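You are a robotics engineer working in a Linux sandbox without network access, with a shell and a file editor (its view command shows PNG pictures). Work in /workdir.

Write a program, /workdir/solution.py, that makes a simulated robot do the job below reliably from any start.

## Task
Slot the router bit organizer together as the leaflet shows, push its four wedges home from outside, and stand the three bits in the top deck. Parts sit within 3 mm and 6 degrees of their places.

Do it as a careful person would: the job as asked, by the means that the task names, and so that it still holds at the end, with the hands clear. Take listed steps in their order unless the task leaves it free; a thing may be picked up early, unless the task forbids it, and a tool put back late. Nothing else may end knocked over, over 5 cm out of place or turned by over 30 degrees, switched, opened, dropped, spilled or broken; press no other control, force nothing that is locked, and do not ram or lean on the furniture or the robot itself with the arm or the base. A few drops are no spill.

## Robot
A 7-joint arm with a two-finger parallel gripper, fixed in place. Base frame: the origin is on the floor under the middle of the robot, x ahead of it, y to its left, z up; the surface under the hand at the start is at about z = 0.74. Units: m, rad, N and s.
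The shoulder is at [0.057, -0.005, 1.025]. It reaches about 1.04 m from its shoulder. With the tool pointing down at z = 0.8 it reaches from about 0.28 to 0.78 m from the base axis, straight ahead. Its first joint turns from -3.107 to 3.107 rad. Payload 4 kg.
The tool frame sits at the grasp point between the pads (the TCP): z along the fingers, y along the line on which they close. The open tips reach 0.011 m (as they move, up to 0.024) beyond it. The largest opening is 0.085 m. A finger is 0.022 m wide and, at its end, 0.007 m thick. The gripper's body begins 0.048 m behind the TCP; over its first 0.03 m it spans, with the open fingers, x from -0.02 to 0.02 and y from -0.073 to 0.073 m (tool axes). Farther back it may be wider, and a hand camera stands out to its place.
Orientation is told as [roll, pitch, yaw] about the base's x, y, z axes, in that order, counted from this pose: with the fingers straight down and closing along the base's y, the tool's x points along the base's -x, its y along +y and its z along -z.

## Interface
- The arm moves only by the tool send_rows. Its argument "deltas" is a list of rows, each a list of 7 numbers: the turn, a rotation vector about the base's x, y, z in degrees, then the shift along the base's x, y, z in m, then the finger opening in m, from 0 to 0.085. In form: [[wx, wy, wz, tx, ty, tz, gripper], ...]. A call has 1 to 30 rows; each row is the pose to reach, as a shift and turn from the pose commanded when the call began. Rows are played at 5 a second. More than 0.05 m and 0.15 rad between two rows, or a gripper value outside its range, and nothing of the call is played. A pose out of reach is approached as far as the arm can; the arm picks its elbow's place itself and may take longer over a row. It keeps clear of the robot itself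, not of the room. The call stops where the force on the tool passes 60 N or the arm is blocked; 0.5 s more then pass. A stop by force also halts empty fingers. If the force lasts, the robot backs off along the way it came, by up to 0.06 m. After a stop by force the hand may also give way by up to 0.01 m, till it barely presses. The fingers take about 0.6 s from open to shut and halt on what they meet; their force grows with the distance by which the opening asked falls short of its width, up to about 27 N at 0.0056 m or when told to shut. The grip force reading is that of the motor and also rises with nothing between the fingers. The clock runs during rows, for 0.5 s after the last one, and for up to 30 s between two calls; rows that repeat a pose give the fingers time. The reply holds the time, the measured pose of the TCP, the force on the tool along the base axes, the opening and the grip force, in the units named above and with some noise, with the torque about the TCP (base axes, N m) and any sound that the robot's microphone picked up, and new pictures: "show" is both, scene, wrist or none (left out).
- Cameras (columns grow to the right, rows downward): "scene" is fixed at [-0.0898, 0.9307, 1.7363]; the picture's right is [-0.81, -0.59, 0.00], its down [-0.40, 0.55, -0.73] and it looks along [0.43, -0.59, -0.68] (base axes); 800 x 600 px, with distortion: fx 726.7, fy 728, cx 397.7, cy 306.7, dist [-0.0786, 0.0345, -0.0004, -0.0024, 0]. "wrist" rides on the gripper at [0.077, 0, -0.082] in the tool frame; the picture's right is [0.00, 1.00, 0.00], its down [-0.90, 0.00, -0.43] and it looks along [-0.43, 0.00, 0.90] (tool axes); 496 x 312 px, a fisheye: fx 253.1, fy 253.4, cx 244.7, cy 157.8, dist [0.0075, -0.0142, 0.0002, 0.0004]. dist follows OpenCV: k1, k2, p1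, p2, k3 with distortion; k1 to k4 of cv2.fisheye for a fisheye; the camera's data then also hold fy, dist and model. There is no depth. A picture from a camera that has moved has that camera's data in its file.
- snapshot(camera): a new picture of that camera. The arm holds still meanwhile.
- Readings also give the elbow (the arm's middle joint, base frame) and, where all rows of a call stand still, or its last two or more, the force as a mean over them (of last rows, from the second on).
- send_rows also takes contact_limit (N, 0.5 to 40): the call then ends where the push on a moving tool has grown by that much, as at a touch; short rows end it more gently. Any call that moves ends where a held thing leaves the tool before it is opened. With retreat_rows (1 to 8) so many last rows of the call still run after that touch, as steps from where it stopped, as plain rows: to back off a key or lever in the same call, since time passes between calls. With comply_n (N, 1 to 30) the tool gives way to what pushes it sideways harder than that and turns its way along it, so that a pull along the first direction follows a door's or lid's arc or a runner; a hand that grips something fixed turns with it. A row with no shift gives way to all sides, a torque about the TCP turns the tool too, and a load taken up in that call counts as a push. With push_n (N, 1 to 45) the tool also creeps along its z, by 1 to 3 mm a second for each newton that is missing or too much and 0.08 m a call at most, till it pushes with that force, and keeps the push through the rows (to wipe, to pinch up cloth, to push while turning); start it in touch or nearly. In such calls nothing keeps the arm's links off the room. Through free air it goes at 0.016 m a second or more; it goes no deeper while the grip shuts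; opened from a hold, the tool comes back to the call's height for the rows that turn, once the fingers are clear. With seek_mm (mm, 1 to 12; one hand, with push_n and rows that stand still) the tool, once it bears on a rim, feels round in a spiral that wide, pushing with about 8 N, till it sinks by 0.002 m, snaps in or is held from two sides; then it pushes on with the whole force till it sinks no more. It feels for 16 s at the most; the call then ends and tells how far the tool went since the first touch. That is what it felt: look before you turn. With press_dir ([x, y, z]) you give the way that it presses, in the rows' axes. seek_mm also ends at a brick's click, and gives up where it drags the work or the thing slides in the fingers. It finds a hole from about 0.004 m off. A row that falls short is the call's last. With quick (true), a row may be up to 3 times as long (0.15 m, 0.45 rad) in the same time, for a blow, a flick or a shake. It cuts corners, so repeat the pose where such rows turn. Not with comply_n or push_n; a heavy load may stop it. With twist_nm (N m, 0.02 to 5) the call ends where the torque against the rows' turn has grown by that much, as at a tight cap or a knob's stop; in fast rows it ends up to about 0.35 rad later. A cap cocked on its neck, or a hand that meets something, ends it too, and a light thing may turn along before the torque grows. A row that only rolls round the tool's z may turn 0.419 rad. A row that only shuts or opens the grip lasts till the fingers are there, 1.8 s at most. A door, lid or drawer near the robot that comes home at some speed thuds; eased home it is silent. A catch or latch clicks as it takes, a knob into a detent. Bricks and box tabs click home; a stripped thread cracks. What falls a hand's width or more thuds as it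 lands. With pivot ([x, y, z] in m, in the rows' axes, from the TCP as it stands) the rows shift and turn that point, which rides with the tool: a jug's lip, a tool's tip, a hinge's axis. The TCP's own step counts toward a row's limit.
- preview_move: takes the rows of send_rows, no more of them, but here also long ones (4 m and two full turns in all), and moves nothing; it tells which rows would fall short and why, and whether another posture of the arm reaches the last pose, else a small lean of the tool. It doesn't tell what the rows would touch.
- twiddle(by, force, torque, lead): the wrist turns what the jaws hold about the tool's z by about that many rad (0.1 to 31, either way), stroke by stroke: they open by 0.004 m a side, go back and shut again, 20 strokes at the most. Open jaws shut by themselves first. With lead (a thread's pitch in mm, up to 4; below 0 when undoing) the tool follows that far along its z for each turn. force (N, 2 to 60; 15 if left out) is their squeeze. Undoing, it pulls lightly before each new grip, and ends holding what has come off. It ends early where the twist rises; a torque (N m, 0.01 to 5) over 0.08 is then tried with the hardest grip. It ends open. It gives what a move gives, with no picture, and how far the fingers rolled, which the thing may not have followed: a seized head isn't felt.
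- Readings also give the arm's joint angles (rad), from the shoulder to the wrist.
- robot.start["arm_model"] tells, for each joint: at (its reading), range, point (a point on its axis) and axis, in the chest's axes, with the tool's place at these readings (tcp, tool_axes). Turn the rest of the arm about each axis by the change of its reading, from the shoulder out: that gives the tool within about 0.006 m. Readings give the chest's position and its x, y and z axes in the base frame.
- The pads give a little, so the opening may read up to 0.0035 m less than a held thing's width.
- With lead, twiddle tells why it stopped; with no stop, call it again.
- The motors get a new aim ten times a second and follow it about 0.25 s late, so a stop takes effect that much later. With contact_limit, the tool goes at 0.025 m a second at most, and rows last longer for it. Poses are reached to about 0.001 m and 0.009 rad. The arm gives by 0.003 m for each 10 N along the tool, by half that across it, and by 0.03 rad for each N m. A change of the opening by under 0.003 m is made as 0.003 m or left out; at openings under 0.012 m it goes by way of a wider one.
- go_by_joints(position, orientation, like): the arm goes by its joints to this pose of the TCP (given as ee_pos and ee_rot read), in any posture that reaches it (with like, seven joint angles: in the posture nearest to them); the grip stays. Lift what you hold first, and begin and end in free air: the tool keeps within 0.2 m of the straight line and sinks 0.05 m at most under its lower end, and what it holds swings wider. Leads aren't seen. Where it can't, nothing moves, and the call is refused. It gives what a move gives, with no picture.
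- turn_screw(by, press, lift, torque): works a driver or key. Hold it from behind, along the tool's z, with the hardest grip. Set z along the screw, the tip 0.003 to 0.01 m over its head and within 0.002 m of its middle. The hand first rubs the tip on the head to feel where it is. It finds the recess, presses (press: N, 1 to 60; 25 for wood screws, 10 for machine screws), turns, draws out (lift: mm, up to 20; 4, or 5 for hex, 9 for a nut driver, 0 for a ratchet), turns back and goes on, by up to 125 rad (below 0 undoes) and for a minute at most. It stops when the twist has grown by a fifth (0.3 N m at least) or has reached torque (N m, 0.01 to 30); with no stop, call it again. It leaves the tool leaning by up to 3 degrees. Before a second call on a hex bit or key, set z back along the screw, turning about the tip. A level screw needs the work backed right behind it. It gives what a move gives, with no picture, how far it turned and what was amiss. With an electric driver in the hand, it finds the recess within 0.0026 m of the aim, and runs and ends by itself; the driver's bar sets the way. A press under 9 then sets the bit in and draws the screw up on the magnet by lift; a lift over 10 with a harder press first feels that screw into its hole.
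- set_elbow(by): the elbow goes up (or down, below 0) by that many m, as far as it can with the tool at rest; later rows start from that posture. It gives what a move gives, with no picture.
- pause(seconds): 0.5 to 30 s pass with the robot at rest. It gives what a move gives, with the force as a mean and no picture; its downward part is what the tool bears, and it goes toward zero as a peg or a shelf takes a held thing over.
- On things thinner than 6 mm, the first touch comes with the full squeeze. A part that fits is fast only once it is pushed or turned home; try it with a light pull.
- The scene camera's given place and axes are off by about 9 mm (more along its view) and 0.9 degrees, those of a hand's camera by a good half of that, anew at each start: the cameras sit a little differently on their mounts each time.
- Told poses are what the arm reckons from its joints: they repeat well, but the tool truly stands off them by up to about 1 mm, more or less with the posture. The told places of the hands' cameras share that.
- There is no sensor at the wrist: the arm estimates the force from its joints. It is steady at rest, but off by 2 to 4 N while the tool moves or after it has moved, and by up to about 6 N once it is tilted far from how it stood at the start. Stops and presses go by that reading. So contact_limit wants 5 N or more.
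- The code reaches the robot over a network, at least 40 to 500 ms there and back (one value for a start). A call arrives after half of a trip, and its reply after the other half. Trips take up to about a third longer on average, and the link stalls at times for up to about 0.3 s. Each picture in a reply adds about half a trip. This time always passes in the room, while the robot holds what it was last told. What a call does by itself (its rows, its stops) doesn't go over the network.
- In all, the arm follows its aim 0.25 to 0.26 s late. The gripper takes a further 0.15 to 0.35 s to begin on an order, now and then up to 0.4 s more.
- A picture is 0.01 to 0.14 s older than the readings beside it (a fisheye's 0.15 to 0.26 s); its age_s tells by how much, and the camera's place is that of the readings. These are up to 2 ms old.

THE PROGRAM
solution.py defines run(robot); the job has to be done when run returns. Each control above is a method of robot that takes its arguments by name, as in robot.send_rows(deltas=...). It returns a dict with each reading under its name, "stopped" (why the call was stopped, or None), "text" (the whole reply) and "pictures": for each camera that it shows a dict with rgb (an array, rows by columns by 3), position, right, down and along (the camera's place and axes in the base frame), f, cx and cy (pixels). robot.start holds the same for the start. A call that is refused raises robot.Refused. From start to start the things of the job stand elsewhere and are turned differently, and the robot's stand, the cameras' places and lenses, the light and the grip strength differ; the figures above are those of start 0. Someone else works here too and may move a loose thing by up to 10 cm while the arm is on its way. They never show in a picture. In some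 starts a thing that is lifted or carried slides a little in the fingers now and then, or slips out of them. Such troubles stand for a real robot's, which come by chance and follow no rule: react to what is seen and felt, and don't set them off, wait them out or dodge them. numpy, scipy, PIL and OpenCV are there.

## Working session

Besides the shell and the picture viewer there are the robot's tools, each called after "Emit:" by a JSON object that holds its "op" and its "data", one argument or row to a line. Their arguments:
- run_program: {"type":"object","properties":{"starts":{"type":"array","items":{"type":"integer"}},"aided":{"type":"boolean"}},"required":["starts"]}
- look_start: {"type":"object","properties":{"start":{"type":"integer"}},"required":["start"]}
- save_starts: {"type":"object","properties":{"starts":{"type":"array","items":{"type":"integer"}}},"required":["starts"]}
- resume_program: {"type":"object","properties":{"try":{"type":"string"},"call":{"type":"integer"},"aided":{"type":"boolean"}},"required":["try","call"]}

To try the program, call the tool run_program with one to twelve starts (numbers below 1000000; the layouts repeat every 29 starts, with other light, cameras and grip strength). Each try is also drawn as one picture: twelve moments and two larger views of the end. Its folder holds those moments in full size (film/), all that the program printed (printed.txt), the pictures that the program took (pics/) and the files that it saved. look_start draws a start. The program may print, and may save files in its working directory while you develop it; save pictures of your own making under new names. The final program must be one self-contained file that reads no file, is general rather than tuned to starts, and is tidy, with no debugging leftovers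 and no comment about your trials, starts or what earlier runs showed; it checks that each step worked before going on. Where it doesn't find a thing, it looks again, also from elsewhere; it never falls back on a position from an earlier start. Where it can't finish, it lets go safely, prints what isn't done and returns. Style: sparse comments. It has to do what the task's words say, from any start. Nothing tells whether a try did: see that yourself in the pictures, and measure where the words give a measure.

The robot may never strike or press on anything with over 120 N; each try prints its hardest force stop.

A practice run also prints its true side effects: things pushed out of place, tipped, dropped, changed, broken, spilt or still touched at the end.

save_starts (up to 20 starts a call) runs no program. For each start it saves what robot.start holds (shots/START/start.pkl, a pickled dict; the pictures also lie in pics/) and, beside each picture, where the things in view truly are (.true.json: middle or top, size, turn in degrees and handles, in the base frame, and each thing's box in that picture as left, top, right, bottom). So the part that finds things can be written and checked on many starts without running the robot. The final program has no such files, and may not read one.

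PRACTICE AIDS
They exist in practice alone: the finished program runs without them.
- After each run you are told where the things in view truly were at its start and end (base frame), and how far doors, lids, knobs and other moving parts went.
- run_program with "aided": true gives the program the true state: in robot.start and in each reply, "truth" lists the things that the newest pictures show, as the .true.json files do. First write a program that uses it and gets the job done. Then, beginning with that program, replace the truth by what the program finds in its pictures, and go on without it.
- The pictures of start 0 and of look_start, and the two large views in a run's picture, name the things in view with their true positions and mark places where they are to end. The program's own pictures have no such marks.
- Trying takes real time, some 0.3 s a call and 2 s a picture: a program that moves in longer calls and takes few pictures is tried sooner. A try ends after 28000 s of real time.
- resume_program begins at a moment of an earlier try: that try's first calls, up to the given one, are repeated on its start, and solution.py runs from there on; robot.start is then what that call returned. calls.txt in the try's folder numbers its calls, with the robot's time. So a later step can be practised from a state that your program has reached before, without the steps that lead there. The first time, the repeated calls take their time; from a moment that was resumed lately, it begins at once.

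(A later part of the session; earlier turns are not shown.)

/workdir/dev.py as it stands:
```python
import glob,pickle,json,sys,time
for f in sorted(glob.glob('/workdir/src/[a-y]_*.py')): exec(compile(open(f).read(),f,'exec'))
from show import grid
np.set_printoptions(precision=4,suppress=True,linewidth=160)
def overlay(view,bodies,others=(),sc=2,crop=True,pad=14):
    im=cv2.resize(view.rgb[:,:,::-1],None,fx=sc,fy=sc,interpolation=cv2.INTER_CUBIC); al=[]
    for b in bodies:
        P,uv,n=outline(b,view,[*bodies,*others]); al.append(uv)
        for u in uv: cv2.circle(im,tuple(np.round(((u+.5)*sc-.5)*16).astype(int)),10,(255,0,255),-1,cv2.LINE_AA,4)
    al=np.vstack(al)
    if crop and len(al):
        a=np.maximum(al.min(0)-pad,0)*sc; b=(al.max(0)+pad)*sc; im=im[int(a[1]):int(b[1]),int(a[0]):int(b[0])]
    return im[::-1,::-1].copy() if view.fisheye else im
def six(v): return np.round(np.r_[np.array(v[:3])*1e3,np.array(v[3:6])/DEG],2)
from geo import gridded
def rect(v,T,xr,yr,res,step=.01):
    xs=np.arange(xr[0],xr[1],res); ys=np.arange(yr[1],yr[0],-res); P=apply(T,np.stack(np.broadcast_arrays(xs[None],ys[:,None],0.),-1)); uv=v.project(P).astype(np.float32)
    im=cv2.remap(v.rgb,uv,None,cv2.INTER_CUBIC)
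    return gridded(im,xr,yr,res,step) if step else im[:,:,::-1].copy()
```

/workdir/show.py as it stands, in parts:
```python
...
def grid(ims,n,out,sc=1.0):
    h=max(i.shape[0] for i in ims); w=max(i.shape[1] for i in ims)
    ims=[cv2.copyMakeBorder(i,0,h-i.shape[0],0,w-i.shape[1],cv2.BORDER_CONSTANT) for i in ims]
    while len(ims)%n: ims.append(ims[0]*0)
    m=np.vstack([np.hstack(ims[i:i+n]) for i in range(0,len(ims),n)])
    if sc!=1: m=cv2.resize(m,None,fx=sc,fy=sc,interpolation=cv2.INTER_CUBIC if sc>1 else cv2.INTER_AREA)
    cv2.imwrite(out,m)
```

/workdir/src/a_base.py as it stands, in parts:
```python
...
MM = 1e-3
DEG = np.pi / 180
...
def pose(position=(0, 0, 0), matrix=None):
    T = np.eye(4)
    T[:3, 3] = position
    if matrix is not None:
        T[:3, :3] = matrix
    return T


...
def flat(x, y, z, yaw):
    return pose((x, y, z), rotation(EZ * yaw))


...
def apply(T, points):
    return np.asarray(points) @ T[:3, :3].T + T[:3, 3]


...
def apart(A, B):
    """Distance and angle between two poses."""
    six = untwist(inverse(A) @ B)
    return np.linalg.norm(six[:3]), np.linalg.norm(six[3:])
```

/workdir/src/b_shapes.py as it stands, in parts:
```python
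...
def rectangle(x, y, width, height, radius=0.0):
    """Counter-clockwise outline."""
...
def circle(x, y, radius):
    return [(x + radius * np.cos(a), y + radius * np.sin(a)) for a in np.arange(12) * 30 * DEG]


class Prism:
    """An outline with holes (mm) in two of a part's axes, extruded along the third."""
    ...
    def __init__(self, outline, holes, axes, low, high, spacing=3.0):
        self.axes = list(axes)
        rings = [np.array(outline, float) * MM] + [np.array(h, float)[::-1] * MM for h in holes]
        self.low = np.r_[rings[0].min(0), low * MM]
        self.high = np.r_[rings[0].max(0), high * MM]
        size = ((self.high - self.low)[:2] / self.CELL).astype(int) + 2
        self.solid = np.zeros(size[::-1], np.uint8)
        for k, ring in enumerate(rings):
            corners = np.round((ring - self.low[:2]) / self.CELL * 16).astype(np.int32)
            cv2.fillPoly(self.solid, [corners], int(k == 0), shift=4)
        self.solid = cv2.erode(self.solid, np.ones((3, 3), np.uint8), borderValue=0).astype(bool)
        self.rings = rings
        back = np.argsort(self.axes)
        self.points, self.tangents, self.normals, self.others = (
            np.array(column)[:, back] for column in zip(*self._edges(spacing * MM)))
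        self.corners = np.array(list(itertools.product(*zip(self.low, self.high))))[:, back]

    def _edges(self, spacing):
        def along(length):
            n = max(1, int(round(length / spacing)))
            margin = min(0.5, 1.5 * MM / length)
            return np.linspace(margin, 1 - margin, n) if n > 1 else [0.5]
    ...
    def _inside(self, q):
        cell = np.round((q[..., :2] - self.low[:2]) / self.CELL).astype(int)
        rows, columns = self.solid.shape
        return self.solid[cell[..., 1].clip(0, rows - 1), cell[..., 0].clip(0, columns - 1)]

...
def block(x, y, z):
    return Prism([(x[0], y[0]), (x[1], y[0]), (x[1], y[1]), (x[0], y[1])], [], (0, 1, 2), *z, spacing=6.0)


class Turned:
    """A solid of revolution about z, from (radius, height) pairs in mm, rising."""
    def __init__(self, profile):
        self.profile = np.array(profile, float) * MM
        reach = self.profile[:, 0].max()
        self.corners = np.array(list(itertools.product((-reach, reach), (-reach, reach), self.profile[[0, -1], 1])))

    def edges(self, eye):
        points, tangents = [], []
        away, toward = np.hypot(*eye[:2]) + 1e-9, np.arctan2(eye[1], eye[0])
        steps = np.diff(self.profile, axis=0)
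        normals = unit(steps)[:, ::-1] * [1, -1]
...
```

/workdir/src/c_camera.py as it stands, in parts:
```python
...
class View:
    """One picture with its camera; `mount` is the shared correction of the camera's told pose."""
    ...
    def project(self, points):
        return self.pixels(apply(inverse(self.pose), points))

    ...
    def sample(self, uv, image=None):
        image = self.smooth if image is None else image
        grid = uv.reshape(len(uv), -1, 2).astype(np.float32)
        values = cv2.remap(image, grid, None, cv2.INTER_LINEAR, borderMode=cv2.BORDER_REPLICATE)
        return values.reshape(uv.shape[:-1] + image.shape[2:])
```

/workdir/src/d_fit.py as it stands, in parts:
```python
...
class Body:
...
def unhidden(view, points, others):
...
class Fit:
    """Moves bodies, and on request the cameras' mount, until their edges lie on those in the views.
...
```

```bash
cd /workdir && cat ex4.py; cat sheet.py show.py; cat m1.py | head -80; ls runs; cat shots/0/pics/*scene*.true.json | head -c 3500
```

```text
def run(robot):
    np.set_printoptions(precision=2,suppress=True,linewidth=150)
    a=Arm(robot); f=open('out.txt','w')
    T=hand_pose((.5,.05,.9),-1.5); a.glide(T,rest=2)
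    print(a.joints,a.reply['clock'],file=f); a.note(robot.set_elbow(by=.2)); print(a.joints,a.reply['clock'],a.reply['text'][-200:],file=f)
    ref=a.pose.copy(); cmd=np.zeros(6)
    def go(d,rest=1,**k):
        nonlocal cmd
        d=np.array(d,float); a.note(robot.send_rows(deltas=[[*d[3:],*(d[:3]*1e-3),.085]]*(1+rest),**k)); cmd=cmd+d
        return np.r_[(a.pose[:3,3]-ref[:3,3])*1e3,rotvec(a.pose[:3,:3]@ref[:3,:3].T)/DEG]-cmd
    for name,d,k in (('zero',[0]*6,{}),('z.1',[0,0,.1,0,0,0],{}),('z.3',[0,0,.3,0,0,0],{}),('x.6',[.6,0,0,0,0,0],{}),('z1',[0,0,1,0,0,0],{}),('z5',[0,0,5,0,0,0],{}),('z20',[0,0,20,0,0,0],{}),('z5c',[0,0,5,0,0,0],dict(contact_limit=8)),('z5comply',[0,0,5,0,0,0],dict(comply_n=5)),('r.1',[0,0,0,0,0,.1],{}),('r.3',[0,0,0,0,0,.3],{}),('r2',[0,0,0,0,0,2],{})):
        E=np.array([go(np.array(d)*(-1)**i,**k) for i in range(12)])
        print(name,'mean',E.mean(0),'sd',E.std(0),'alt',(E[::2].mean(0)-E[1::2].mean(0))/2,file=f)
        if name in('z.3','z5'): print(E[:6],file=f)
    f.close()
from show import *
L=pickle.load(open(sys.argv[1]+'/log.pkl','rb'))
idx=eval(sys.argv[2]) if len(sys.argv)>2 else range(len(L))
n=int(sys.argv[3]) if len(sys.argv)>3 else 4
sc=float(sys.argv[4]) if len(sys.argv)>4 else 1
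ims=[]
for i in idx:
    t,p=L[i][:2]
    im=p['rgb'][::-1,::-1,::-1].copy() if p['model']=='fisheye' else cv2.resize(p['rgb'][:,:,::-1],(416,312),interpolation=cv2.INTER_AREA)
    cv2.putText(im,f'{i}{t}',(5,20),0,.6,(0,0,255),2); ims.append(im)
grid(ims,n,'v/a.jpg',sc); print([(i,l[0]) for i,l in enumerate(L)] if len(sys.argv)<3 else '')
import pickle,cv2,numpy as np,sys
def grid(ims,n,out,sc=1.0):
    h=max(i.shape[0] for i in ims); w=max(i.shape[1] for i in ims)
    ims=[cv2.copyMakeBorder(i,0,h-i.shape[0],0,w-i.shape[1],cv2.BORDER_CONSTANT) for i in ims]
    while len(ims)%n: ims.append(ims[0]*0)
    m=np.vstack([np.hstack(ims[i:i+n]) for i in range(0,len(ims),n)])
    if sc!=1: m=cv2.resize(m,None,fx=sc,fy=sc,interpolation=cv2.INTER_CUBIC if sc>1 else cv2.INTER_AREA)
    cv2.imwrite(out,m)
from dev import *
from scipy.optimize import least_squares
L=pickle.load(open('runs/005_start0/log.pkl','rb'))
mount=np.load('cal0.npy')
V=[View(l[1],mount) for l in L]
for v,l in zip(V,L):
    v.hand=l[2]; w=l[3]*500
    v.covers=[Body('f',[block((-14,14),(w-3,w+30),(-50,16)),block((-14,14),(-w-30,-w+3),(-50,16))],l[2])]
def floor(d): return [Prism(rectangle(0,0,d['L'],d['W'],d['r']),[rectangle(x*d['x'],y*d['y']+d['o'],d['a'],d['b']) for x in(-1,1) for y in(-1,1)],(0,1,2),-d['t'],0)]
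def deck(d): return [Prism(rectangle(0,0,d['L'],d['W'],d['r']),[rectangle(x*d['x'],d['o'],d['a'],d['b']) for x in(-1,1)]+[circle(x*d['h'],d['ho'],d['hr']) for x in(-1,0,1)],(0,1,2),0,d['t'])]
def rail(d):
    L,x,a,n,h=d['L']/2,d['x'],d['a']/2,d['n'],d['h']
    return [Prism([(-L,0),(-x-a,0),(-x-a,n),(-x+a,n),(-x+a,0),(x-a,0),(x-a,n),(x+a,n),(x+a,0),(L,0),(L,h),(-L,h)],[],(0,2,1),-d['t']/2,d['t']/2)]
def cheek(d):
    globals().update({'_'+k:v for k,v in d.items()})
    o=[(_y0,0),(-32-_tw/2,0),(-32-_tw/2,-_th),(-32+_tw/2,-_th),(-32+_tw/2,0),(32-_tw/2,0),(32-_tw/2,-_th),(32+_tw/2,-_th),(32+_tw/2,0),(_y1,0),(_y1,_z2),(_p2+_pw/2,_z2),(_p2+_pw/2,_z2+_ph),(_p2-_pw/2,_z2+_ph),(_p2-_pw/2,_z2),(_ys,_z2),(_ys,_z1),(_p1+_pw/2,_z1),(_p1+_pw/2,_z1+_ph),(_p1-_pw/2,_z1+_ph),(_p1-_pw/2,_z1),(_n+_nw/2,_z1),(_n+_nw/2,_zn),(_n-_nw/2,_zn),(_n-_nw/2,_zt),(_y0,_zt)]
    return [Prism(o,[rectangle(p,z+(_h0+_h1)/2,_hw,_h1-_h0) for p,z in((_p1,_z1),(_p2,_z2))],(1,2,0),-_t/2,_t/2)]
def wedge(d): return [Prism([(-22,0),(22,0),(22,d['h']),(d['x'],d['h']),(d['x'],d['z1']),(-22,d['z0'])],[],(0,2,1),-d['w']/2,d['w']/2,spacing=2)]
M=dict(floor=(floor,dict(L=218,W=148,r=8,x=75,y=32,o=0,a=13,b=25,t=12),flat(.528,.263,.754,9*DEG),[0,1,2,3,4,12,13,14,15]),
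 deck=(deck,dict(L=208,W=46,r=5,x=75,o=0,a=13,b=27,h=42,ho=0,hr=4.5,t=12),flat(.41,-.22,.74,-90*DEG),[17,18,19]),
 rail=(rail,dict(L=200,x=75,a=13,n=17.5,h=35,t=12),flat(.5,.547,.74,-32*DEG),[5,6]),
 cheek=(cheek,dict(y0=-69.5,y1=61.5,tw=24,th=11,z1=36,z2=70,p1=-28.5,p2=31,pw=26,ph=29,ys=1.5,n=-53,nw=13,zn=18,zt=36,h0=12,h1=21,hw=13,t=12),flat(.5315,.263,.765,-90*DEG),[12,13,14,16]),
 wedge=(wedge,dict(h=20,x=6,z0=5,z1=8,w=12),flat(.575,-.138,.74,117*DEG),[20,21,22,23]))
B={k:Body(k,m[0](m[1]),m[2]) for k,m in M.items()}
W=np.diag(np.r_[[5*MM]*3,[.6*DEG]*3]**-2.)
S=np.r_[5*MM,5*MM,.3*MM,.1*DEG,.1*DEG,3*DEG]
t=time.time();f=Fit([B['floor']],[S],[V[i] for i in M['floor'][3]],[B['cheek']],W,reaches=(8,5,3,2,1.5)); print(time.time()-t,six(mount),f.support,six(f.errors[0]),B['floor'].pose[:3,3],heading(B['floor'].pose)/DEG); print(np.array([np.r_[six(s),s[6]] for s in f.shaken]).round(2))
print(six(np.sqrt(np.diag(np.linalg.inv(f.mount_weight)))))
np.save('cal0b.npy',mount)
for k,(fn,d,T,idx) in M.items():
  b=B[k]
  for it in range(3):
    b.solids=fn(d)
    f=Fit([b],[np.r_[3*MM,3*MM,1*MM,.2*DEG,.2*DEG,2*DEG]],[V[i] for i in idx],[B['cheek']] if k=='floor' else [],reaches=(5,3,2))
    keys=list(d); P0=b.solids[0].points; tree=cKDTree(P0); D=[]
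    for key in keys:
        e=dict(d); e[key]+=.001; P1=fn(e)[0].points
        if len(P1)!=len(P0): e[key]-=.002; D.append((P0-fn(e)[0].points)/.001)
        else: D.append((P1-P0)/.001)
    D=np.array(D); Js=[];rs=[]; nv=len(idx)
    for mk in f.marks:
        i,j,pts,_,nr,noise,_,gl=mk; miss,q,seat=f._misses(mk); sl=pixel_slopes(f.views[j],q,nr); own=sl@seat[:3,:3]
        J=np.zeros((len(pts),len(keys)+6+7*nv)); J[:,:len(keys)]=np.einsum('knd,nd->nk',D[:,tree.query(pts)[1]],own)
        J[:,len(keys):len(keys)+6]=np.c_[own,np.cross(pts,own)]; o=len(keys)+6+7*j; J[:,o:o+7]=np.c_[-sl,-np.cross(q,sl),-gl]
        w=1/(1+(miss/.8)**2)/noise; Js.append(J*w[:,None]); rs.append(miss*w)
    J=np.vstack(Js);r=np.concatenate(rs); H=J.T@J+np.diag(np.r_[[1.]*len(keys),[2*MM]*3,[.2*DEG]*3,np.tile(Fit.SHAKE,nv)]**-2.)
    g=J.T@r; g[len(keys)+6:]+=f.shaken.ravel()/np.tile(Fit.SHAKE,nv)**2
    dx=-np.linalg.solve(H,g); sd=np.sqrt(np.diag(np.linalg.inv(H)))
    for key,x in zip(keys,dx): d[key]+=x
  print(k,f.support,b.pose[:3,3],f.shaken[:,6],' '.join('%s=%.2f(%.2f)'%(key,d[key],s) for key,s in zip(keys,sd)))
grid([overlay(V[12],[B['cheek']],sc=4),overlay(V[13],[B['cheek']],sc=4)],2,'v/a.jpg')
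def rect(v,T,xr,yr,res):
    xs=np.arange(xr[0],xr[1],res); ys=np.arange(yr[1],yr[0],-res); P=apply(T,np.stack(np.broadcast_arrays(xs[None],ys[:,None],0.),-1)); uv=v.project(P).astype(np.float32)
    return cv2.remap(v.rgb,uv,None,cv2.INTER_CUBIC)
from geo import gridded

ims=[]
for i,sg in((12,-1),(13,-1),(16,1)):
  T=B['cheek'].pose@pose((sg*.006,0,0),np.array([[0,0,1],[1,0,0],[0,1,0]]))
  for xr,yr in(((-.05,-.014),(-.016,.004)),((.014,.05),(-.016,.004)),((-.047,-.011),(.044,.072)),((.013,.049),(.078,.106))):
    ims.append(gridded(rect(V[i],T,xr,yr,.0001),xr,yr,.0001,.004))
grid(ims,4,'v/b.jpg')
002_start1
004_start0
005_start0
006_start1
006_start13
006_start15
006_start17
006_start2
006_start20
006_start25
006_start26
006_start3
006_start4
006_start6
006_start8
007_start0
{"time_s": 0.0, "things": [{"name": "organizer floor", "centre": [0.528, 0.263, 0.748], "size": [0.218, 0.148, 0.012], "yaw": 9.0, "tilt": 0, "foot_top_z": [0.742, 0.754], "box": [267, 318, 404, 415]}, {"name": "stepped cheek", "centre": [0.541, 0.395, 0.798], "size": [0.012, 0.131, 0.111], "yaw": -90.0, "tilt": 0, "foot_top_z": [0.743, 0.854], "box": [244, 350, 310, 424]}, {"name": "stepped cheek", "centre": [0.541, 0.455, 0.798], "size": [0.012, 0.131, 0.111], "yaw": -90.0, "tilt": 0, "foot_top_z": [0.743, 0.854], "box": [218, 372, 286, 447]}, {"name": "notched rail", "centre": [0.5, 0.547, 0.758], "size": [0.2, 0.012, 0.035], "yaw": -32.0, "tilt": 0, "foot_top_z": [0.74, 0.775], "box": [214, 419, 252, 535]}, {"name": "drilled deck", "centre": [0.41, -0.22, 0.746], "size": [0.208, 0.046, 0.012], "yaw": -90.0, "tilt": 0, "foot_top_z": [0.74, 0.752], "box": [488, 226, 553, 287]}, {"name": "locking wedge", "centre": [0.653, 0.003, 0.751], "size": [0.044, 0.012, 0.02], "yaw": -178.0, "tilt": 4, "foot_top_z":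 [0.74, 0.763], "box": [359, 257, 378, 270]}, {"name": "locking wedge", "centre": [0.586, -0.276, 0.75], "size": [0.044, 0.012, 0.02], "yaw": 43.0, "tilt": 0, "foot_top_z": [0.74, 0.76], "box": [456, 207, 477, 217]}, {"name": "drilled deck", "centre": [0.49, -0.161, 0.746], "size": [0.208, 0.046, 0.012], "yaw": -81.0, "tilt": 0, "foot_top_z": [0.74, 0.752], "box": [446, 223, 503, 287]}, {"name": "locking wedge", "centre": [0.678, 0.124, 0.75], "size": [0.044, 0.012, 0.02], "yaw": -113.0, "tilt": 0, "foot_top_z": [0.74, 0.76], "box": [311, 280, 333, 297]}, {"name": "locking wedge", "centre": [0.575, -0.138, 0.75], "size": [0.044, 0.012, 0.02], "yaw": 117.0, "tilt": 0, "foot_top_z": [0.74, 0.76], "box": [433, 238, 441, 253]}, {"name": "red router bit", "centre": [0.668, -0.323, 0.762], "size": [0.025, 0.025, 0.044], "yaw": 22.0, "tilt": 0, "foot_top_z": [0.74, 0.784], "box": [443, 175, 454, 193]}, {"name": "yellow router bit", "centre": [0.813, -0.158, 0.765], "size": [0.019, 0.019, 0.05], "yaw": 155.0, "tilt": 0, "foot_top_z": [0.74, 0.79], "box": [352, 185, 361, 204]}, {"name": "blue router bit", "centre": [0.423, -0.024, 0.766], "size": [0.016, 0.016, 0.052], "yaw": -157.0, "tilt": 0, "foot_top_z": [0.74, 0.792], "box": [464, 284, 473, 305]}, {"name": "leaflet", "centre": [0.831, 0.168, 0.873], "size": [0.42, 0.193, 0.265], "yaw": -86.0, "tilt": 0, "foot_top_z": [0.74, 1.005], "box": [127, 110, 348, 354]}]}
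```

View /workdir/start0/pics/000_scene.png

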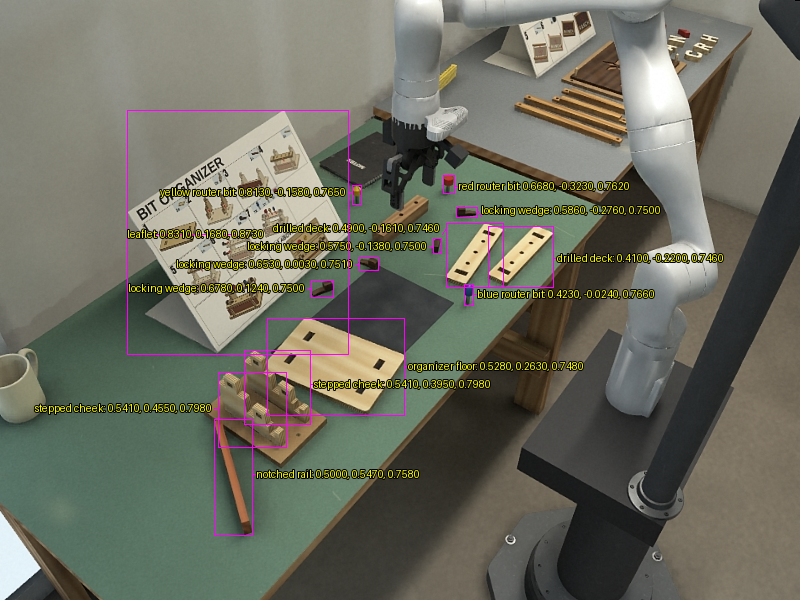

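```bash
cd /workdir && python sheet.py runs/006_start1 "range(11)" 4 0.9 && cp v/a.jpg v/b.jpg && python sheet.py runs/006_start15 "range(11)" 4 0.9; cat ex3.py
```

```text
import pickle,time
def run(robot):
    np.set_printoptions(precision=2,suppress=True,linewidth=150)
    a=Arm(robot); log=[]; t0=time.time()
    def say(tag,T=None):
        e='' if T is None else untwist(inverse(T)@a.pose)*[1e3,1e3,1e3,57,57,57]
        print(tag,a.reply['clock'],a.stopped,e,a.joints)
    def snap(tag,cam='wrist'):
        r=robot.snapshot(camera=cam); log.append((tag,r['pictures'][cam],a.pose.copy(),a.opening,r.get('truth')))
    v=View(robot.start['pictures']['scene'],np.zeros(6))
    log.append(('start',robot.start['pictures']['scene'],a.pose.copy(),a.opening,robot.start['truth']))
    c=v.smooth[::6,::6]; g=(c[...,1]>1.1*c[...,0])&(c[...,1]>1.05*c[...,2])
    P=v.on_level(np.argwhere(g)[:,::-1]*6.,.74)-SHOULDER
    P=P[np.hypot(P[:,0],P[:,1])<.85]; az=np.percentile(np.arctan2(P[:,1],P[:,0]),[1,99]); print(az/DEG)
    spin=np.sign(a.joints[6])*np.pi/2
    az=np.linspace(az[0]+.12,az[1]-.12,6)
    now=polar(a.pose,a.joints[6])
    if abs(now[0]-az[0])>abs(now[0]-az[-1]): az=az[::-1]
    for z in az:
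        c=np.array([z,.48,1.04,np.sign(spin)*15*DEG,0,spin]); T=unpolar(c)
        a.follow(sweep(polar(a.pose,a.joints[6]),c)+[T]*2); say('sweep',T)
        if abs(a.joints[2])>.4: a.jump(T); say('jump',T)
        snap('survey')
    snap('scene','scene')
    F=[t for t in robot.start['truth'] if t['name']=='organizer floor'][0]
    for sp,lean in ((spin,-15),(0,10),(-spin,-15)):
        az=np.arctan2(F['centre'][1],F['centre'][0]-.06)
        T=hand_pose((0,0,0),az+sp-np.pi,lean*DEG); b=19*DEG
        d=T[:3,:3]@[-np.sin(b),0,np.cos(b)]
        T[:3,3]=np.array(F['centre'])-.26*d-T[:3,:3]@LENS
        a.follow(sweep(polar(a.pose,a.joints[6]),polar(T,posture(T)[0][6]))+[T]*2); say('cal',T); snap('cal')
    for k in range(4):
        a.glide(T); say('fine',T)
    print('real',time.time()-t0)
    pickle.dump(log,open('log.pkl','wb'))
```

View /workdir/v/b.jpg

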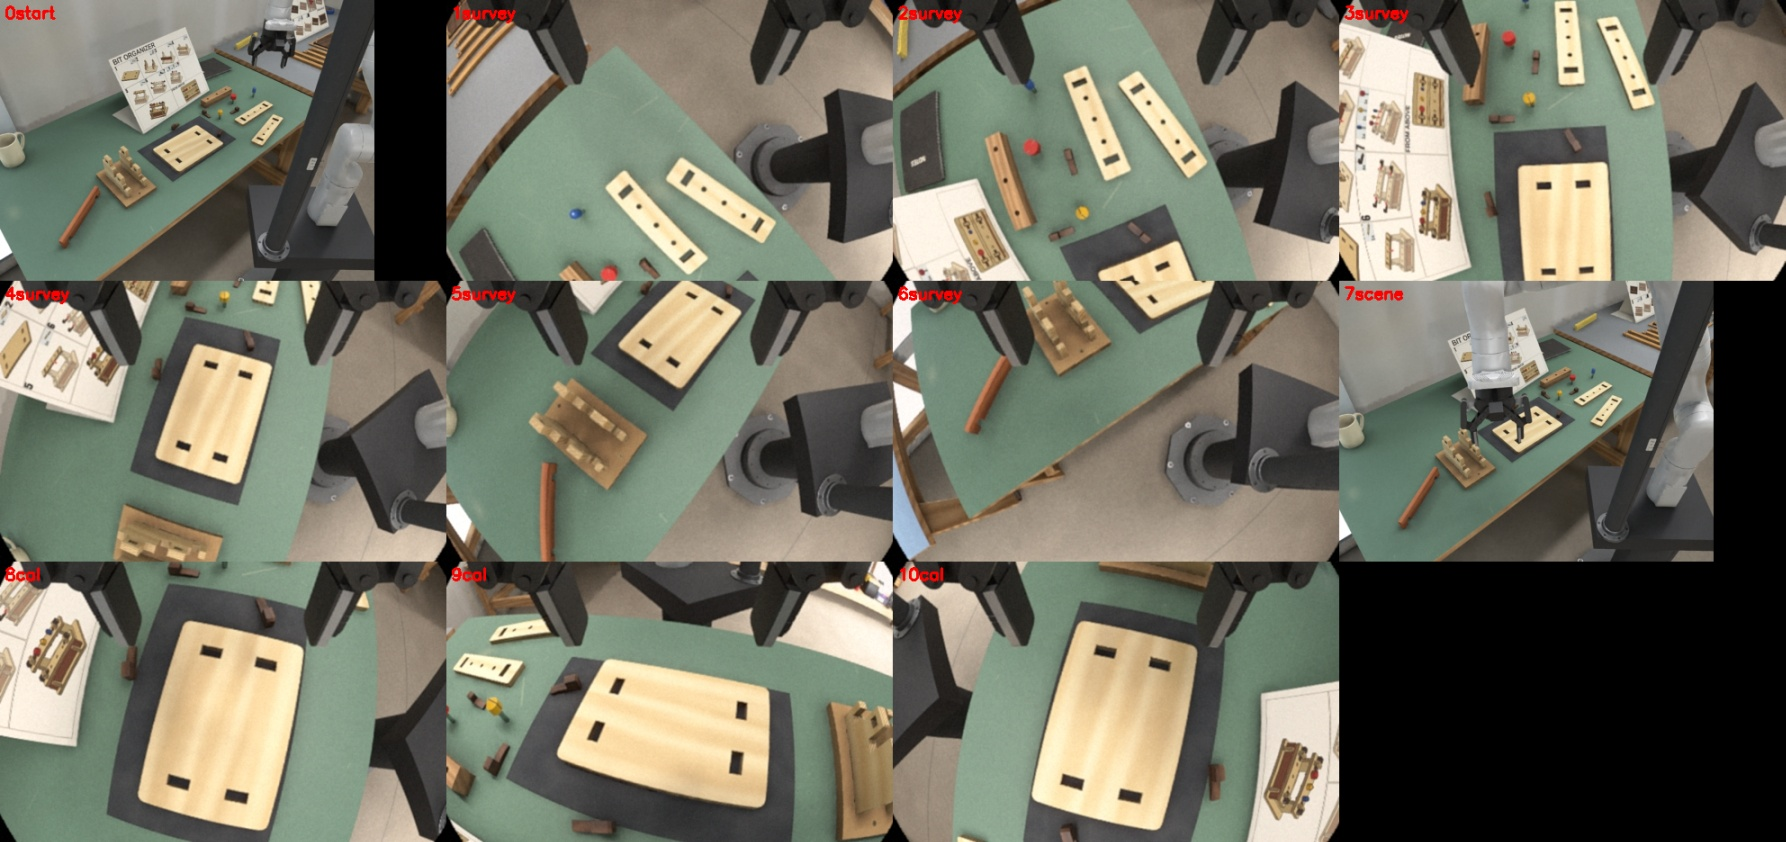

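View /workdir/v/a.jpg

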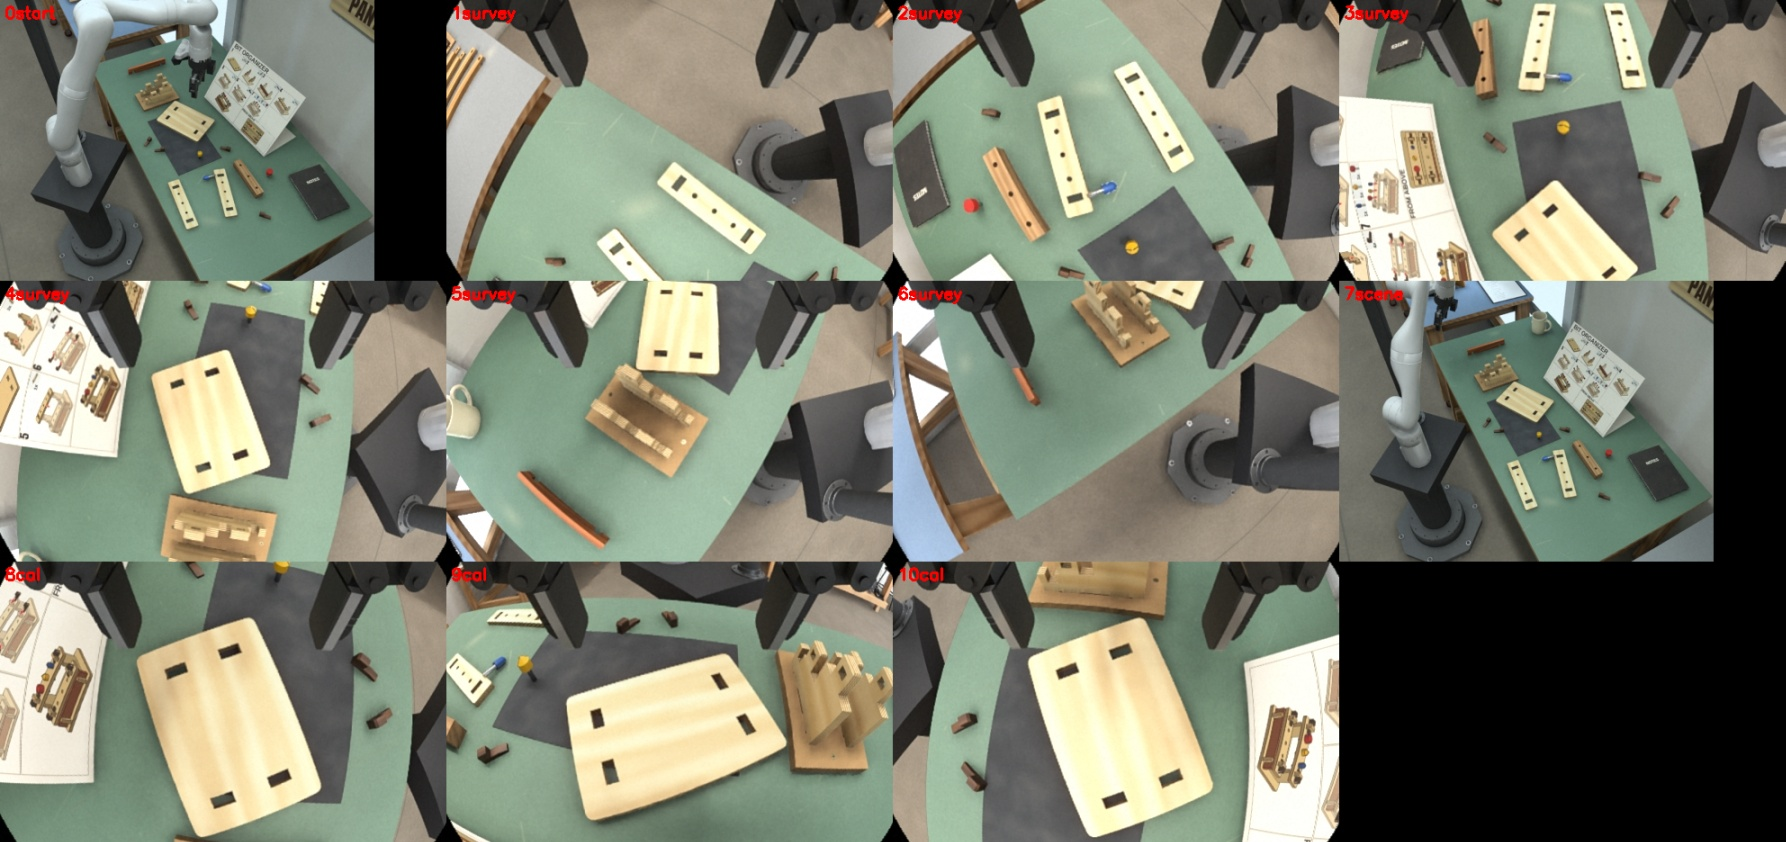

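```bash
cd /workdir && cat > src/e_parts.py <<'EOF'


# ---------------------------------------------------------------- the kit (mm)

TABLE = 0.74
CHEEK_X, RAIL_Y = 75.0, -52.75
POSTS = [(-28.4, 36.0), (31.0, 70.0)]


def peg(middle, width, foot, end):
    """Outline of a chamfered tenon or post, from its foot round its end and back."""
    side = np.sign(end - foot)
    half = [(width / 2, foot), (width / 2, end - 2 * side), (width / 2 - 2, end)]
    return [(middle + side * y, z) for y, z in half] + [(middle - side * y, z) for y, z in half[::-1]]


def notch(middle, edge, depth):
    side = np.sign(edge - depth)
    return [(middle + side * y, z) for y, z in [(6.5, edge), (6.5, depth), (-6.5, depth), (-6.5, edge)]]


SHAPES = {
    'floor': [Prism(rectangle(0, 0, 218, 148, 8),
                    [rectangle(x, y, 13, 25) for x in (-CHEEK_X, CHEEK_X) for y in (-32, 32)], (0, 1, 2), -12, 0)],
    'cheek': [Prism([(-69.5, 0), *peg(-32, 24, 0, -11), *peg(32, 24, 0, -11), (61.5, 0), (61.5, 70),
                     *peg(31, 26, 70, 100), (1.6, 70), (1.6, 36), *peg(-28.4, 26, 36, 66), *notch(RAIL_Y, 36, 18),
                     (-69.5, 36)], [rectangle(y, z + 16.2, 13, 9.8) for y, z in POSTS], (1, 2, 0), -6, 6)],
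    'rail': [Prism([(-100, 0), *notch(-CHEEK_X, 0, 17.5), *notch(CHEEK_X, 0, 17.5), (100, 0), (100, 35), (-100, 35)],
                   [], (0, 2, 1), -6, 6)],
    'deck': [Prism(rectangle(0, 0, 208, 46, 5), [rectangle(x, 0, 13, 27) for x in (-CHEEK_X, CHEEK_X)]
                   + [circle(x, 0, 4.5) for x in (-42, 0, 42)], (0, 1, 2), 0, 12)],
    'wedge': [Prism([(-22, 0), (22, 0), (22, 18.5), (20.5, 20), (4.3, 20), (4.3, 8), (-8, 8), (-22, 5)],
                    [], (0, 2, 1), -6, 6, spacing=2)],
    'red bit': [Turned([(0, 0), (4, 0), (4, 26), (12.5, 26), (12.5, 44), (0, 44)])],
    'yellow bit': [Turned([(0, 0), (4, 0), (4, 26), (9.5, 26), (9.5, 40), (1, 50), (0, 50)])],
    'blue bit': [Turned([(0, 0), (4, 0), (4, 26), (8, 26), (8, 44), (7.4, 47), (5.7, 49.7), (3, 51.4), (0, 52)])],
    'rack': [Prism(rectangle(0, 0, 120, 170), [], (0, 1, 2), 0, 14, spacing=5)],
    'block': [Prism(rectangle(0, 0, 160, 30), [], (0, 1, 2), 0, 30, spacing=4)],
}


def part(kind, T=None):
    return Body(kind, SHAPES[kind], T)
EOF
cat > p1.py <<'EOF'
from dev import *
L=pickle.load(open('runs/005_start0/log.pkl','rb'))
mount=np.load('cal0b.npy')
V=[View(l[1],mount) for l in L]
ims=[]
for k,T,idx in (('yellow bit',flat(.813,-.158,.74,0),[24]),('blue bit',flat(.423,-.024,.74,0),[25]),('wedge',flat(.575,-.138,.74,117*DEG),[20,21,22,23])):
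    b=part(k,T); f=Fit([b],[np.r_[3*MM,3*MM,.3*MM,.2*DEG,.2*DEG,2*DEG]],[V[i] for i in idx]); print(k,f.support,b.pose[:3,3])
    for i in idx[:2]:
        ims+= [overlay(V[i],[b],sc=5,pad=10)]
L=pickle.load(open('runs/004_start0/log.pkl','rb')); print([l[0] for l in L])
grid(ims,4,'v/a.jpg')
EOF
python p1.py; python - <<'EOF'
import pickle
L=pickle.load(open('/workdir/runs/006_start15/log.pkl','rb'))
for t in L[0][4]: print(t['name'],t['centre'],t['yaw'],t['tilt'],t['size'])
EOF
```

```text
yellow bit [0.9155] [ 0.8152 -0.1587  0.7398]
blue bit [0.871] [ 0.4227 -0.025   0.7398]
wedge [0.8656] [ 0.5751 -0.1383  0.7399]
['leaf', 'leaf', 'leaf', 'leaf', 'leaf', 'leaf', 'floor', 'floor', 'floor', 'cheek', 'cheek', 'cheek', 'cheek', 'rail', 'rail', 'deck', 'deck', 'wedge', 'wedge', 'wedge', 'red', 'yellow', 'blue']
organizer floor [0.365, 0.411, 0.748] 164.0 0 [0.218, 0.148, 0.012]
stepped cheek [0.21, 0.485, 0.798] -45.0 0 [0.012, 0.131, 0.111]
stepped cheek [0.167, 0.528, 0.798] -45.0 0 [0.012, 0.131, 0.111]
notched rail [0.064, 0.691, 0.758] -136.0 0 [0.2, 0.012, 0.035]
drilled deck [0.483, 0.016, 0.746] -51.0 0 [0.208, 0.046, 0.012]
locking wedge [0.79, 0.064, 0.75] 179.0 0 [0.044, 0.012, 0.02]
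locking wedge [0.571, 0.318, 0.75] -5.0 0 [0.044, 0.012, 0.02]
drilled deck [0.622, 0.114, 0.746] -62.0 0 [0.208, 0.046, 0.012]
locking wedge [0.249, 0.246, 0.75] 76.0 0 [0.044, 0.012, 0.02]
locking wedge [0.313, 0.222, 0.751] 20.0 3 [0.044, 0.012, 0.02]
red router bit [0.768, 0.24, 0.762] -71.0 0 [0.025, 0.025, 0.044]
yellow router bit [0.483, 0.237, 0.767] 180.0 0 [0.019, 0.019, 0.05]
blue router bit [0.546, 0.159, 0.751] 127.0 102 [0.016, 0.016, 0.052]
leaflet [0.625, 0.535, 0.873] -37.0 0 [0.42, 0.193, 0.265]
```

View /workdir/v/a.jpg

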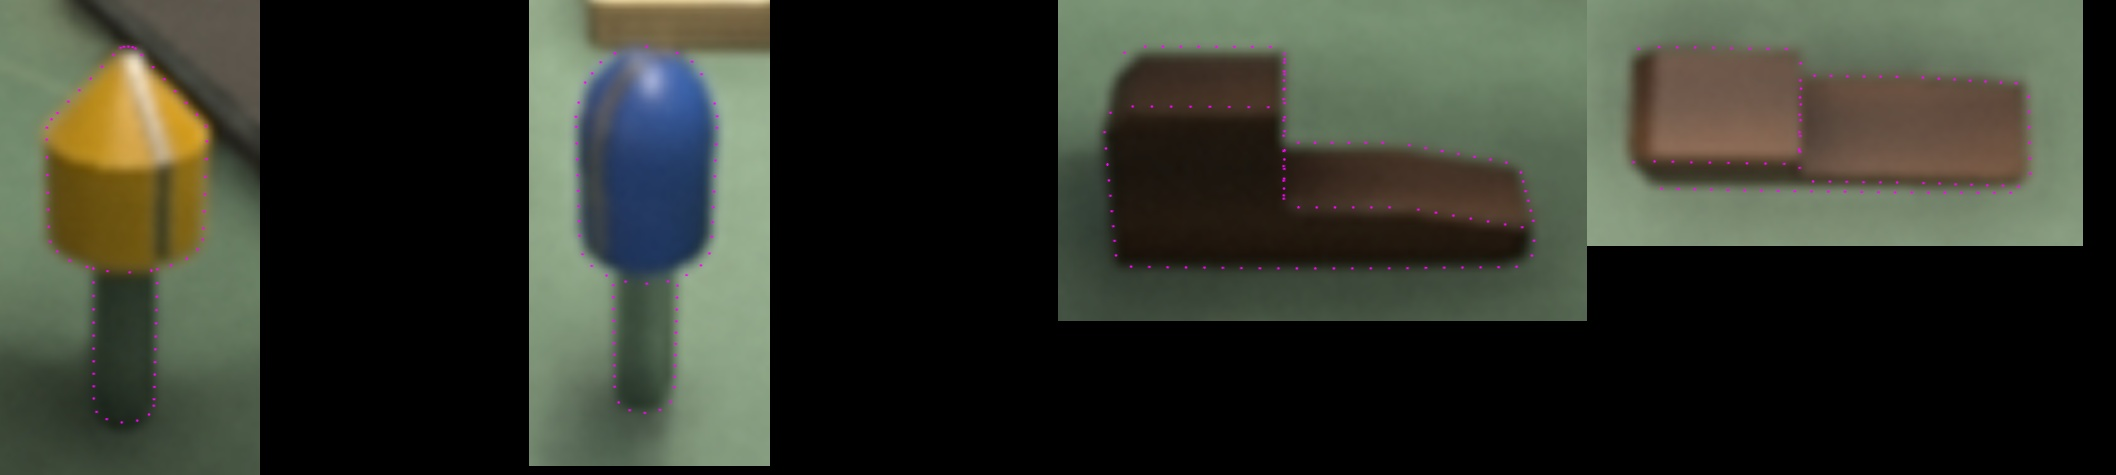

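```bash
cd /workdir && python - <<'EOF'
s=open('src/b_shapes.py').read()
s=s.replace("""        self.corners = np.array(list(itertools.product(*zip(self.low, self.high))))[:, back]
""","""        self.corners = np.array(list(itertools.product(*zip(self.low, self.high))))[:, back]
        grid = np.stack(np.meshgrid(*[np.linspace(a + MM, b - MM, int((b - a) / spacing / 1.5 / MM) + 2)
                                      for a, b in zip(self.low, self.high)]), -1).reshape(-1, 3)
        self.filling = grid[self._inside(grid)][:, back]
        self.cloud = np.vstack([self.points, self.filling])
""")
s=s.replace("""self.profile[[0, -1], 1])))
""","""self.profile[[0, -1], 1])))
        levels = np.r_[self.profile[:, 1], np.arange(0, self.profile[-1, 1], 3 * MM)]
        radii = np.r_[self.profile[:, 0], np.interp(levels[len(self.profile):], *self.profile.T[::-1])]
        self.cloud = np.array([(x, y, z) for r, z in zip(radii, levels) for x, y in circle(0, 0, r)])
        self.filling = self.cloud[self.cloud[:, 2] > 28 * MM] * [0.6, 0.6, 0.97]
""")
s=s.replace("        self.rings = rings\n","        self.rings = rings\n")
open('src/b_shapes.py','w').write(s)
EOF
cat >> dev.py <<'EOF'
NAMES={'organizer floor':'floor','stepped cheek':'cheek','notched rail':'rail','drilled deck':'deck','locking wedge':'wedge','red router bit':'red bit','yellow router bit':'yellow bit','blue router bit':'blue bit'}
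def from_truth(t):
    k=NAMES[t['name']]; b=part(k); T=flat(*t['centre'],t['yaw']*DEG); b.pose=T@pose(-(b.low+b.high)/2); return b
def load(run):
    L=pickle.load(open(run+'/log.pkl','rb')); return L
SURVEYS=[1,2,3,4,6,8,13,15,17,20,25,26]
EOF
cat > p2.py <<'EOF'
from dev import *
import matplotlib; matplotlib.use('Agg'); import matplotlib.pyplot as plt
out={}
for s in SURVEYS:
    L=load(f'runs/006_start{s}'); mount=np.zeros(6)
    V=[View(l[1],mount) for l in L if l[0] in('survey','cal')]
    for v,l in zip(V,[l for l in L if l[0] in('survey','cal')]):
        w=l[3]*500; v.covers=[Body('f',[block((-16,16),(w-6,w+34),(-50,18)),block((-16,16),(-w-34,-w+6),(-50,18))],l[2])]
    B=[from_truth(t) for t in L[0][4] if t['name'] in NAMES and t['tilt']<20]
    fl=B[0]; W=np.diag(np.r_[[5*MM]*3,[.6*DEG]*3]**-2.)
    f=Fit([fl],[np.r_[5*MM,5*MM,.5*MM,.2*DEG,.2*DEG,3*DEG]],V[-3:],B,W,reaches=(8,8,5,3,2,1.5)); np.save(f'runs/006_start{s}/mount.npy',mount)
    print(s,six(mount),f.support.round(2),end=' ')
    for b in B[1:]:
        T=b.pose.copy(); f=Fit([b],[np.r_[2*MM,2*MM,.5*MM,.5*DEG,.5*DEG,2*DEG]],V[:6],B,reaches=(3,2,1.5)); print(b.kind[:2],'%.2f/%.1f'%(f.support[0],apart(T,b.pose)[0]*1e3),end=' ')
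    print()
    for v in V[:6]:
        c=np.log(v.smooth+4); g=(c[...,1]-c[...,0]>.1)&(c[...,1]-c[...,2]>.05); ref=np.median(c[g],0); c=c-ref
        out.setdefault('ref',[]).append(np.exp(ref))
        out.setdefault('all',[]).append(c[5::16,30:-30:16].reshape(-1,3))
        for b in B:
            P=apply(b.pose,b.solids[0].filling); P=P[unhidden(v,P,[o for o in B if o is not b])]
            if len(P): x=v.sample(v.project(P),c); out.setdefault(b.kind,[]).append(x[np.random.permutation(len(x))[:40]])
print(np.array(out.pop('ref'))[::6].round())
fig,ax=plt.subplots(1,2,figsize=(17,8))
for k,col in (('all','0.8'),('floor','y'),('deck','orange'),('cheek','g'),('rail','m'),('wedge','k'),('red bit','r'),('yellow bit','c'),('blue bit','b')):
    c=np.vstack(out[k]); ax[0].plot(c[:,0]-c[:,1],c[:,1]-c[:,2],'.',ms=2,color=col,label=k); ax[1].plot(c[:,0]-c[:,1],c[:,1],'.',ms=2,color=col)
ax[0].legend(markerscale=6); ax[0].grid(); ax[1].grid(); plt.tight_layout(); plt.savefig('v/a.png',dpi=90)
EOF
python p2.py
```

```text
Traceback (most recent call last):
  File "/workdir/p2.py", line 2, in <module>
    import matplotlib; matplotlib.use('Agg'); import matplotlib.pyplot as plt
    ^^^^^^^^^^^^^^^^^
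ModuleNotFoundError: No module named 'matplotlib'
```

```bash
cd /workdir && python - <<'EOF'
s=open('p2.py').read()
s=s.replace("import matplotlib; matplotlib.use('Agg'); import matplotlib.pyplot as plt\n","")
s=s[:s.index('fig,ax')]+'''
pickle.dump(out,open('colours.pkl','wb'))
im=np.full((700,1500,3),255,np.uint8)
def px(x,y,j): return int(j*750+200+x*250),int((420 if j==0 else 230)-y*(140 if j==0 else 200))
for j in(0,1):
    for t in np.arange(-3,3.1,.5):
        if -.6<t<2.2: cv2.line(im,px(t,-3,j),px(t,3,j),(200,200,200)); cv2.putText(im,'%.1f'%t,(px(t,0,j)[0],690),0,.4,(0,0,0))
        cv2.line(im,px(-.7,t,j),px(2.1,t,j),(200,200,200)); cv2.putText(im,'%.1f'%t,px(-.78,t,j),0,.4,(0,0,0))
for k,col in (('all',(190,190,190)),('floor',(0,220,220)),('deck',(0,160,255)),('cheek',(0,160,0)),('rail',(255,0,255)),('wedge',(0,0,0)),('red bit',(0,0,255)),('yellow bit',(200,200,0)),('blue bit',(255,0,0))):
    c=np.vstack(out[k])
    for r,g,b in c:
        cv2.circle(im,px(r-g,g-b,0),1,col,-1); cv2.circle(im,px(r-g,g,1),1,col,-1)
cv2.imwrite('v/a.png',im)
'''
open('p2.py','w').write(s)
EOF
python p2.py
```

```text
1 [-0.92 -3.54  9.05  0.13 -0.28 -0.09] [0.85] ch 0.83/1.3 ch 0.74/1.6 ra 0.99/0.6 de 0.93/1.2 we 0.79/0.4 we 0.89/0.4 de 0.92/0.6 we 0.91/0.7 we 0.84/0.3 re 0.88/0.9 ye 0.91/0.7 bl 0.97/1.0 
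2 [ 5.72 -1.93 -5.26 -0.29  0.08  0.2 ] [0.86] ch 0.79/1.3 ch 0.79/1.0 ra 0.83/1.0 de 0.94/0.4 we 0.83/0.9 we 0.98/0.4 de 0.87/0.8 we 0.90/0.4 we 0.90/0.7 re 0.90/2.1 ye 0.77/1.2 bl 0.94/1.6 
3 [-1.13  0.31  5.49 -0.43 -0.21  0.2 ] [0.87] ch 0.78/0.6 ch 0.81/0.7 ra 0.99/0.3 de 0.83/0.9 we 0.96/0.3 we 0.98/1.4 de 0.97/0.3 we 0.93/0.4 we 0.98/0.9 re 0.89/0.1 ye 0.96/1.0 bl 1.00/1.5 
4 [-5.58 -0.57  1.57 -0.14  0.31  0.15] [0.89] ch 0.66/0.4 ch 0.79/0.1 ra 0.96/1.5 de 0.78/0.9 we 0.90/1.3 we 0.91/0.9 de 0.95/1.1 we 0.88/1.2 we 0.97/0.8 re 0.88/0.7 ye 0.67/0.6 bl 0.98/1.0 
6 [-0.23 -1.11 -2.65 -0.82  0.65  0.39] [0.86] ch 0.81/0.4 ch 0.83/0.3 ra 0.70/0.3 de 0.94/0.3 we 0.88/0.7 we 0.83/0.4 de 0.85/0.7 we 1.00/0.2 we 0.93/0.4 re 0.95/0.7 ye 0.88/0.7 bl 0.99/0.7 
8 [ 2.38 -3.65  0.64 -0.56  0.32  0.27] [0.9] ch 0.78/0.5 ch 0.80/1.2 ra 0.76/1.2 de 0.94/0.5 we 0.79/1.9 we 0.93/1.3 de 0.95/1.4 we 0.84/1.5 we 0.98/1.3 re 0.97/2.7 ye 0.90/1.2 bl 0.99/1.3 
13 [-3.14  0.67  6.01 -0.1  -0.5   0.04] [0.89] ch 0.81/1.2 ch 0.80/0.6 ra 0.73/0.6 de 0.97/1.1 we 0.88/1.2 we 0.89/0.9 de 0.98/0.4 we 0.94/0.9 we 0.86/0.7 re 0.91/1.2 ye 0.86/1.1 bl 0.99/0.7 
15 [ 0.09 -1.02 11.89  0.34 -0.02 -0.06] [0.86] ch 0.78/1.7 ch 0.78/2.2 ra 0.95/1.6 de 0.89/1.3 we 0.82/2.8 we 0.97/2.0 de 0.89/1.7 we 0.90/1.6 we 0.92/1.6 re 0.94/2.3 ye 0.84/2.0 
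17 [ 4.09  0.46 -3.06  0.43 -0.13 -0.06] [0.83] ch 0.76/0.4 ch 0.69/1.6 ra 0.98/1.1 de 0.96/0.5 we 0.90/0.5 we 0.87/2.0 de 0.88/1.1 we 0.88/1.2 we 0.92/1.4 re 0.98/0.8 ye 0.94/2.6 bl 0.90/1.7 
20 [-1.16  0.7  -8.08 -0.33 -0.29 -0.1 ] [0.85] ch 0.79/1.3 ch 0.71/1.3 ra 1.00/0.5 de 0.78/0.6 we 0.89/0.7 we 0.90/0.4 de 0.89/0.8 we 0.92/0.1 we 0.97/1.1 re 0.92/0.9 ye 0.90/1.1 bl 0.92/0.8 
25 [-6.02  2.43  8.01 -0.05 -0.02  0.16] [0.91] ch 0.77/0.2 ch 0.80/0.3 ra 1.00/0.5 de 0.97/0.9 we 0.81/0.9 we 0.87/1.2 de 0.89/0.5 we 0.91/1.4 we 0.94/0.9 ye 0.95/2.2 bl 0.98/1.2 
26 [-3.38 -2.33  2.24 -0.23 -0.16 -0.02] [0.83] ch 0.64/0.9 ch 0.69/0.4 ra 0.84/1.6 de 0.96/0.8 we 0.75/1.5 we 0.88/0.7 de 0.87/0.6 we 0.93/0.8 we 0.88/0.6 re 0.88/0.6 ye 0.76/0.6 bl 0.98/0.8 
[[136. 159. 138.]
 [138. 170. 157.]
 [113. 129. 105.]
 [123. 144. 117.]
 [132. 154. 129.]
 [124. 138. 112.]
 [128. 155. 135.]
 [164. 193. 165.]
 [106. 129. 105.]
 [189. 215. 182.]
 [166. 193. 166.]
 [128. 145. 123.]]
```

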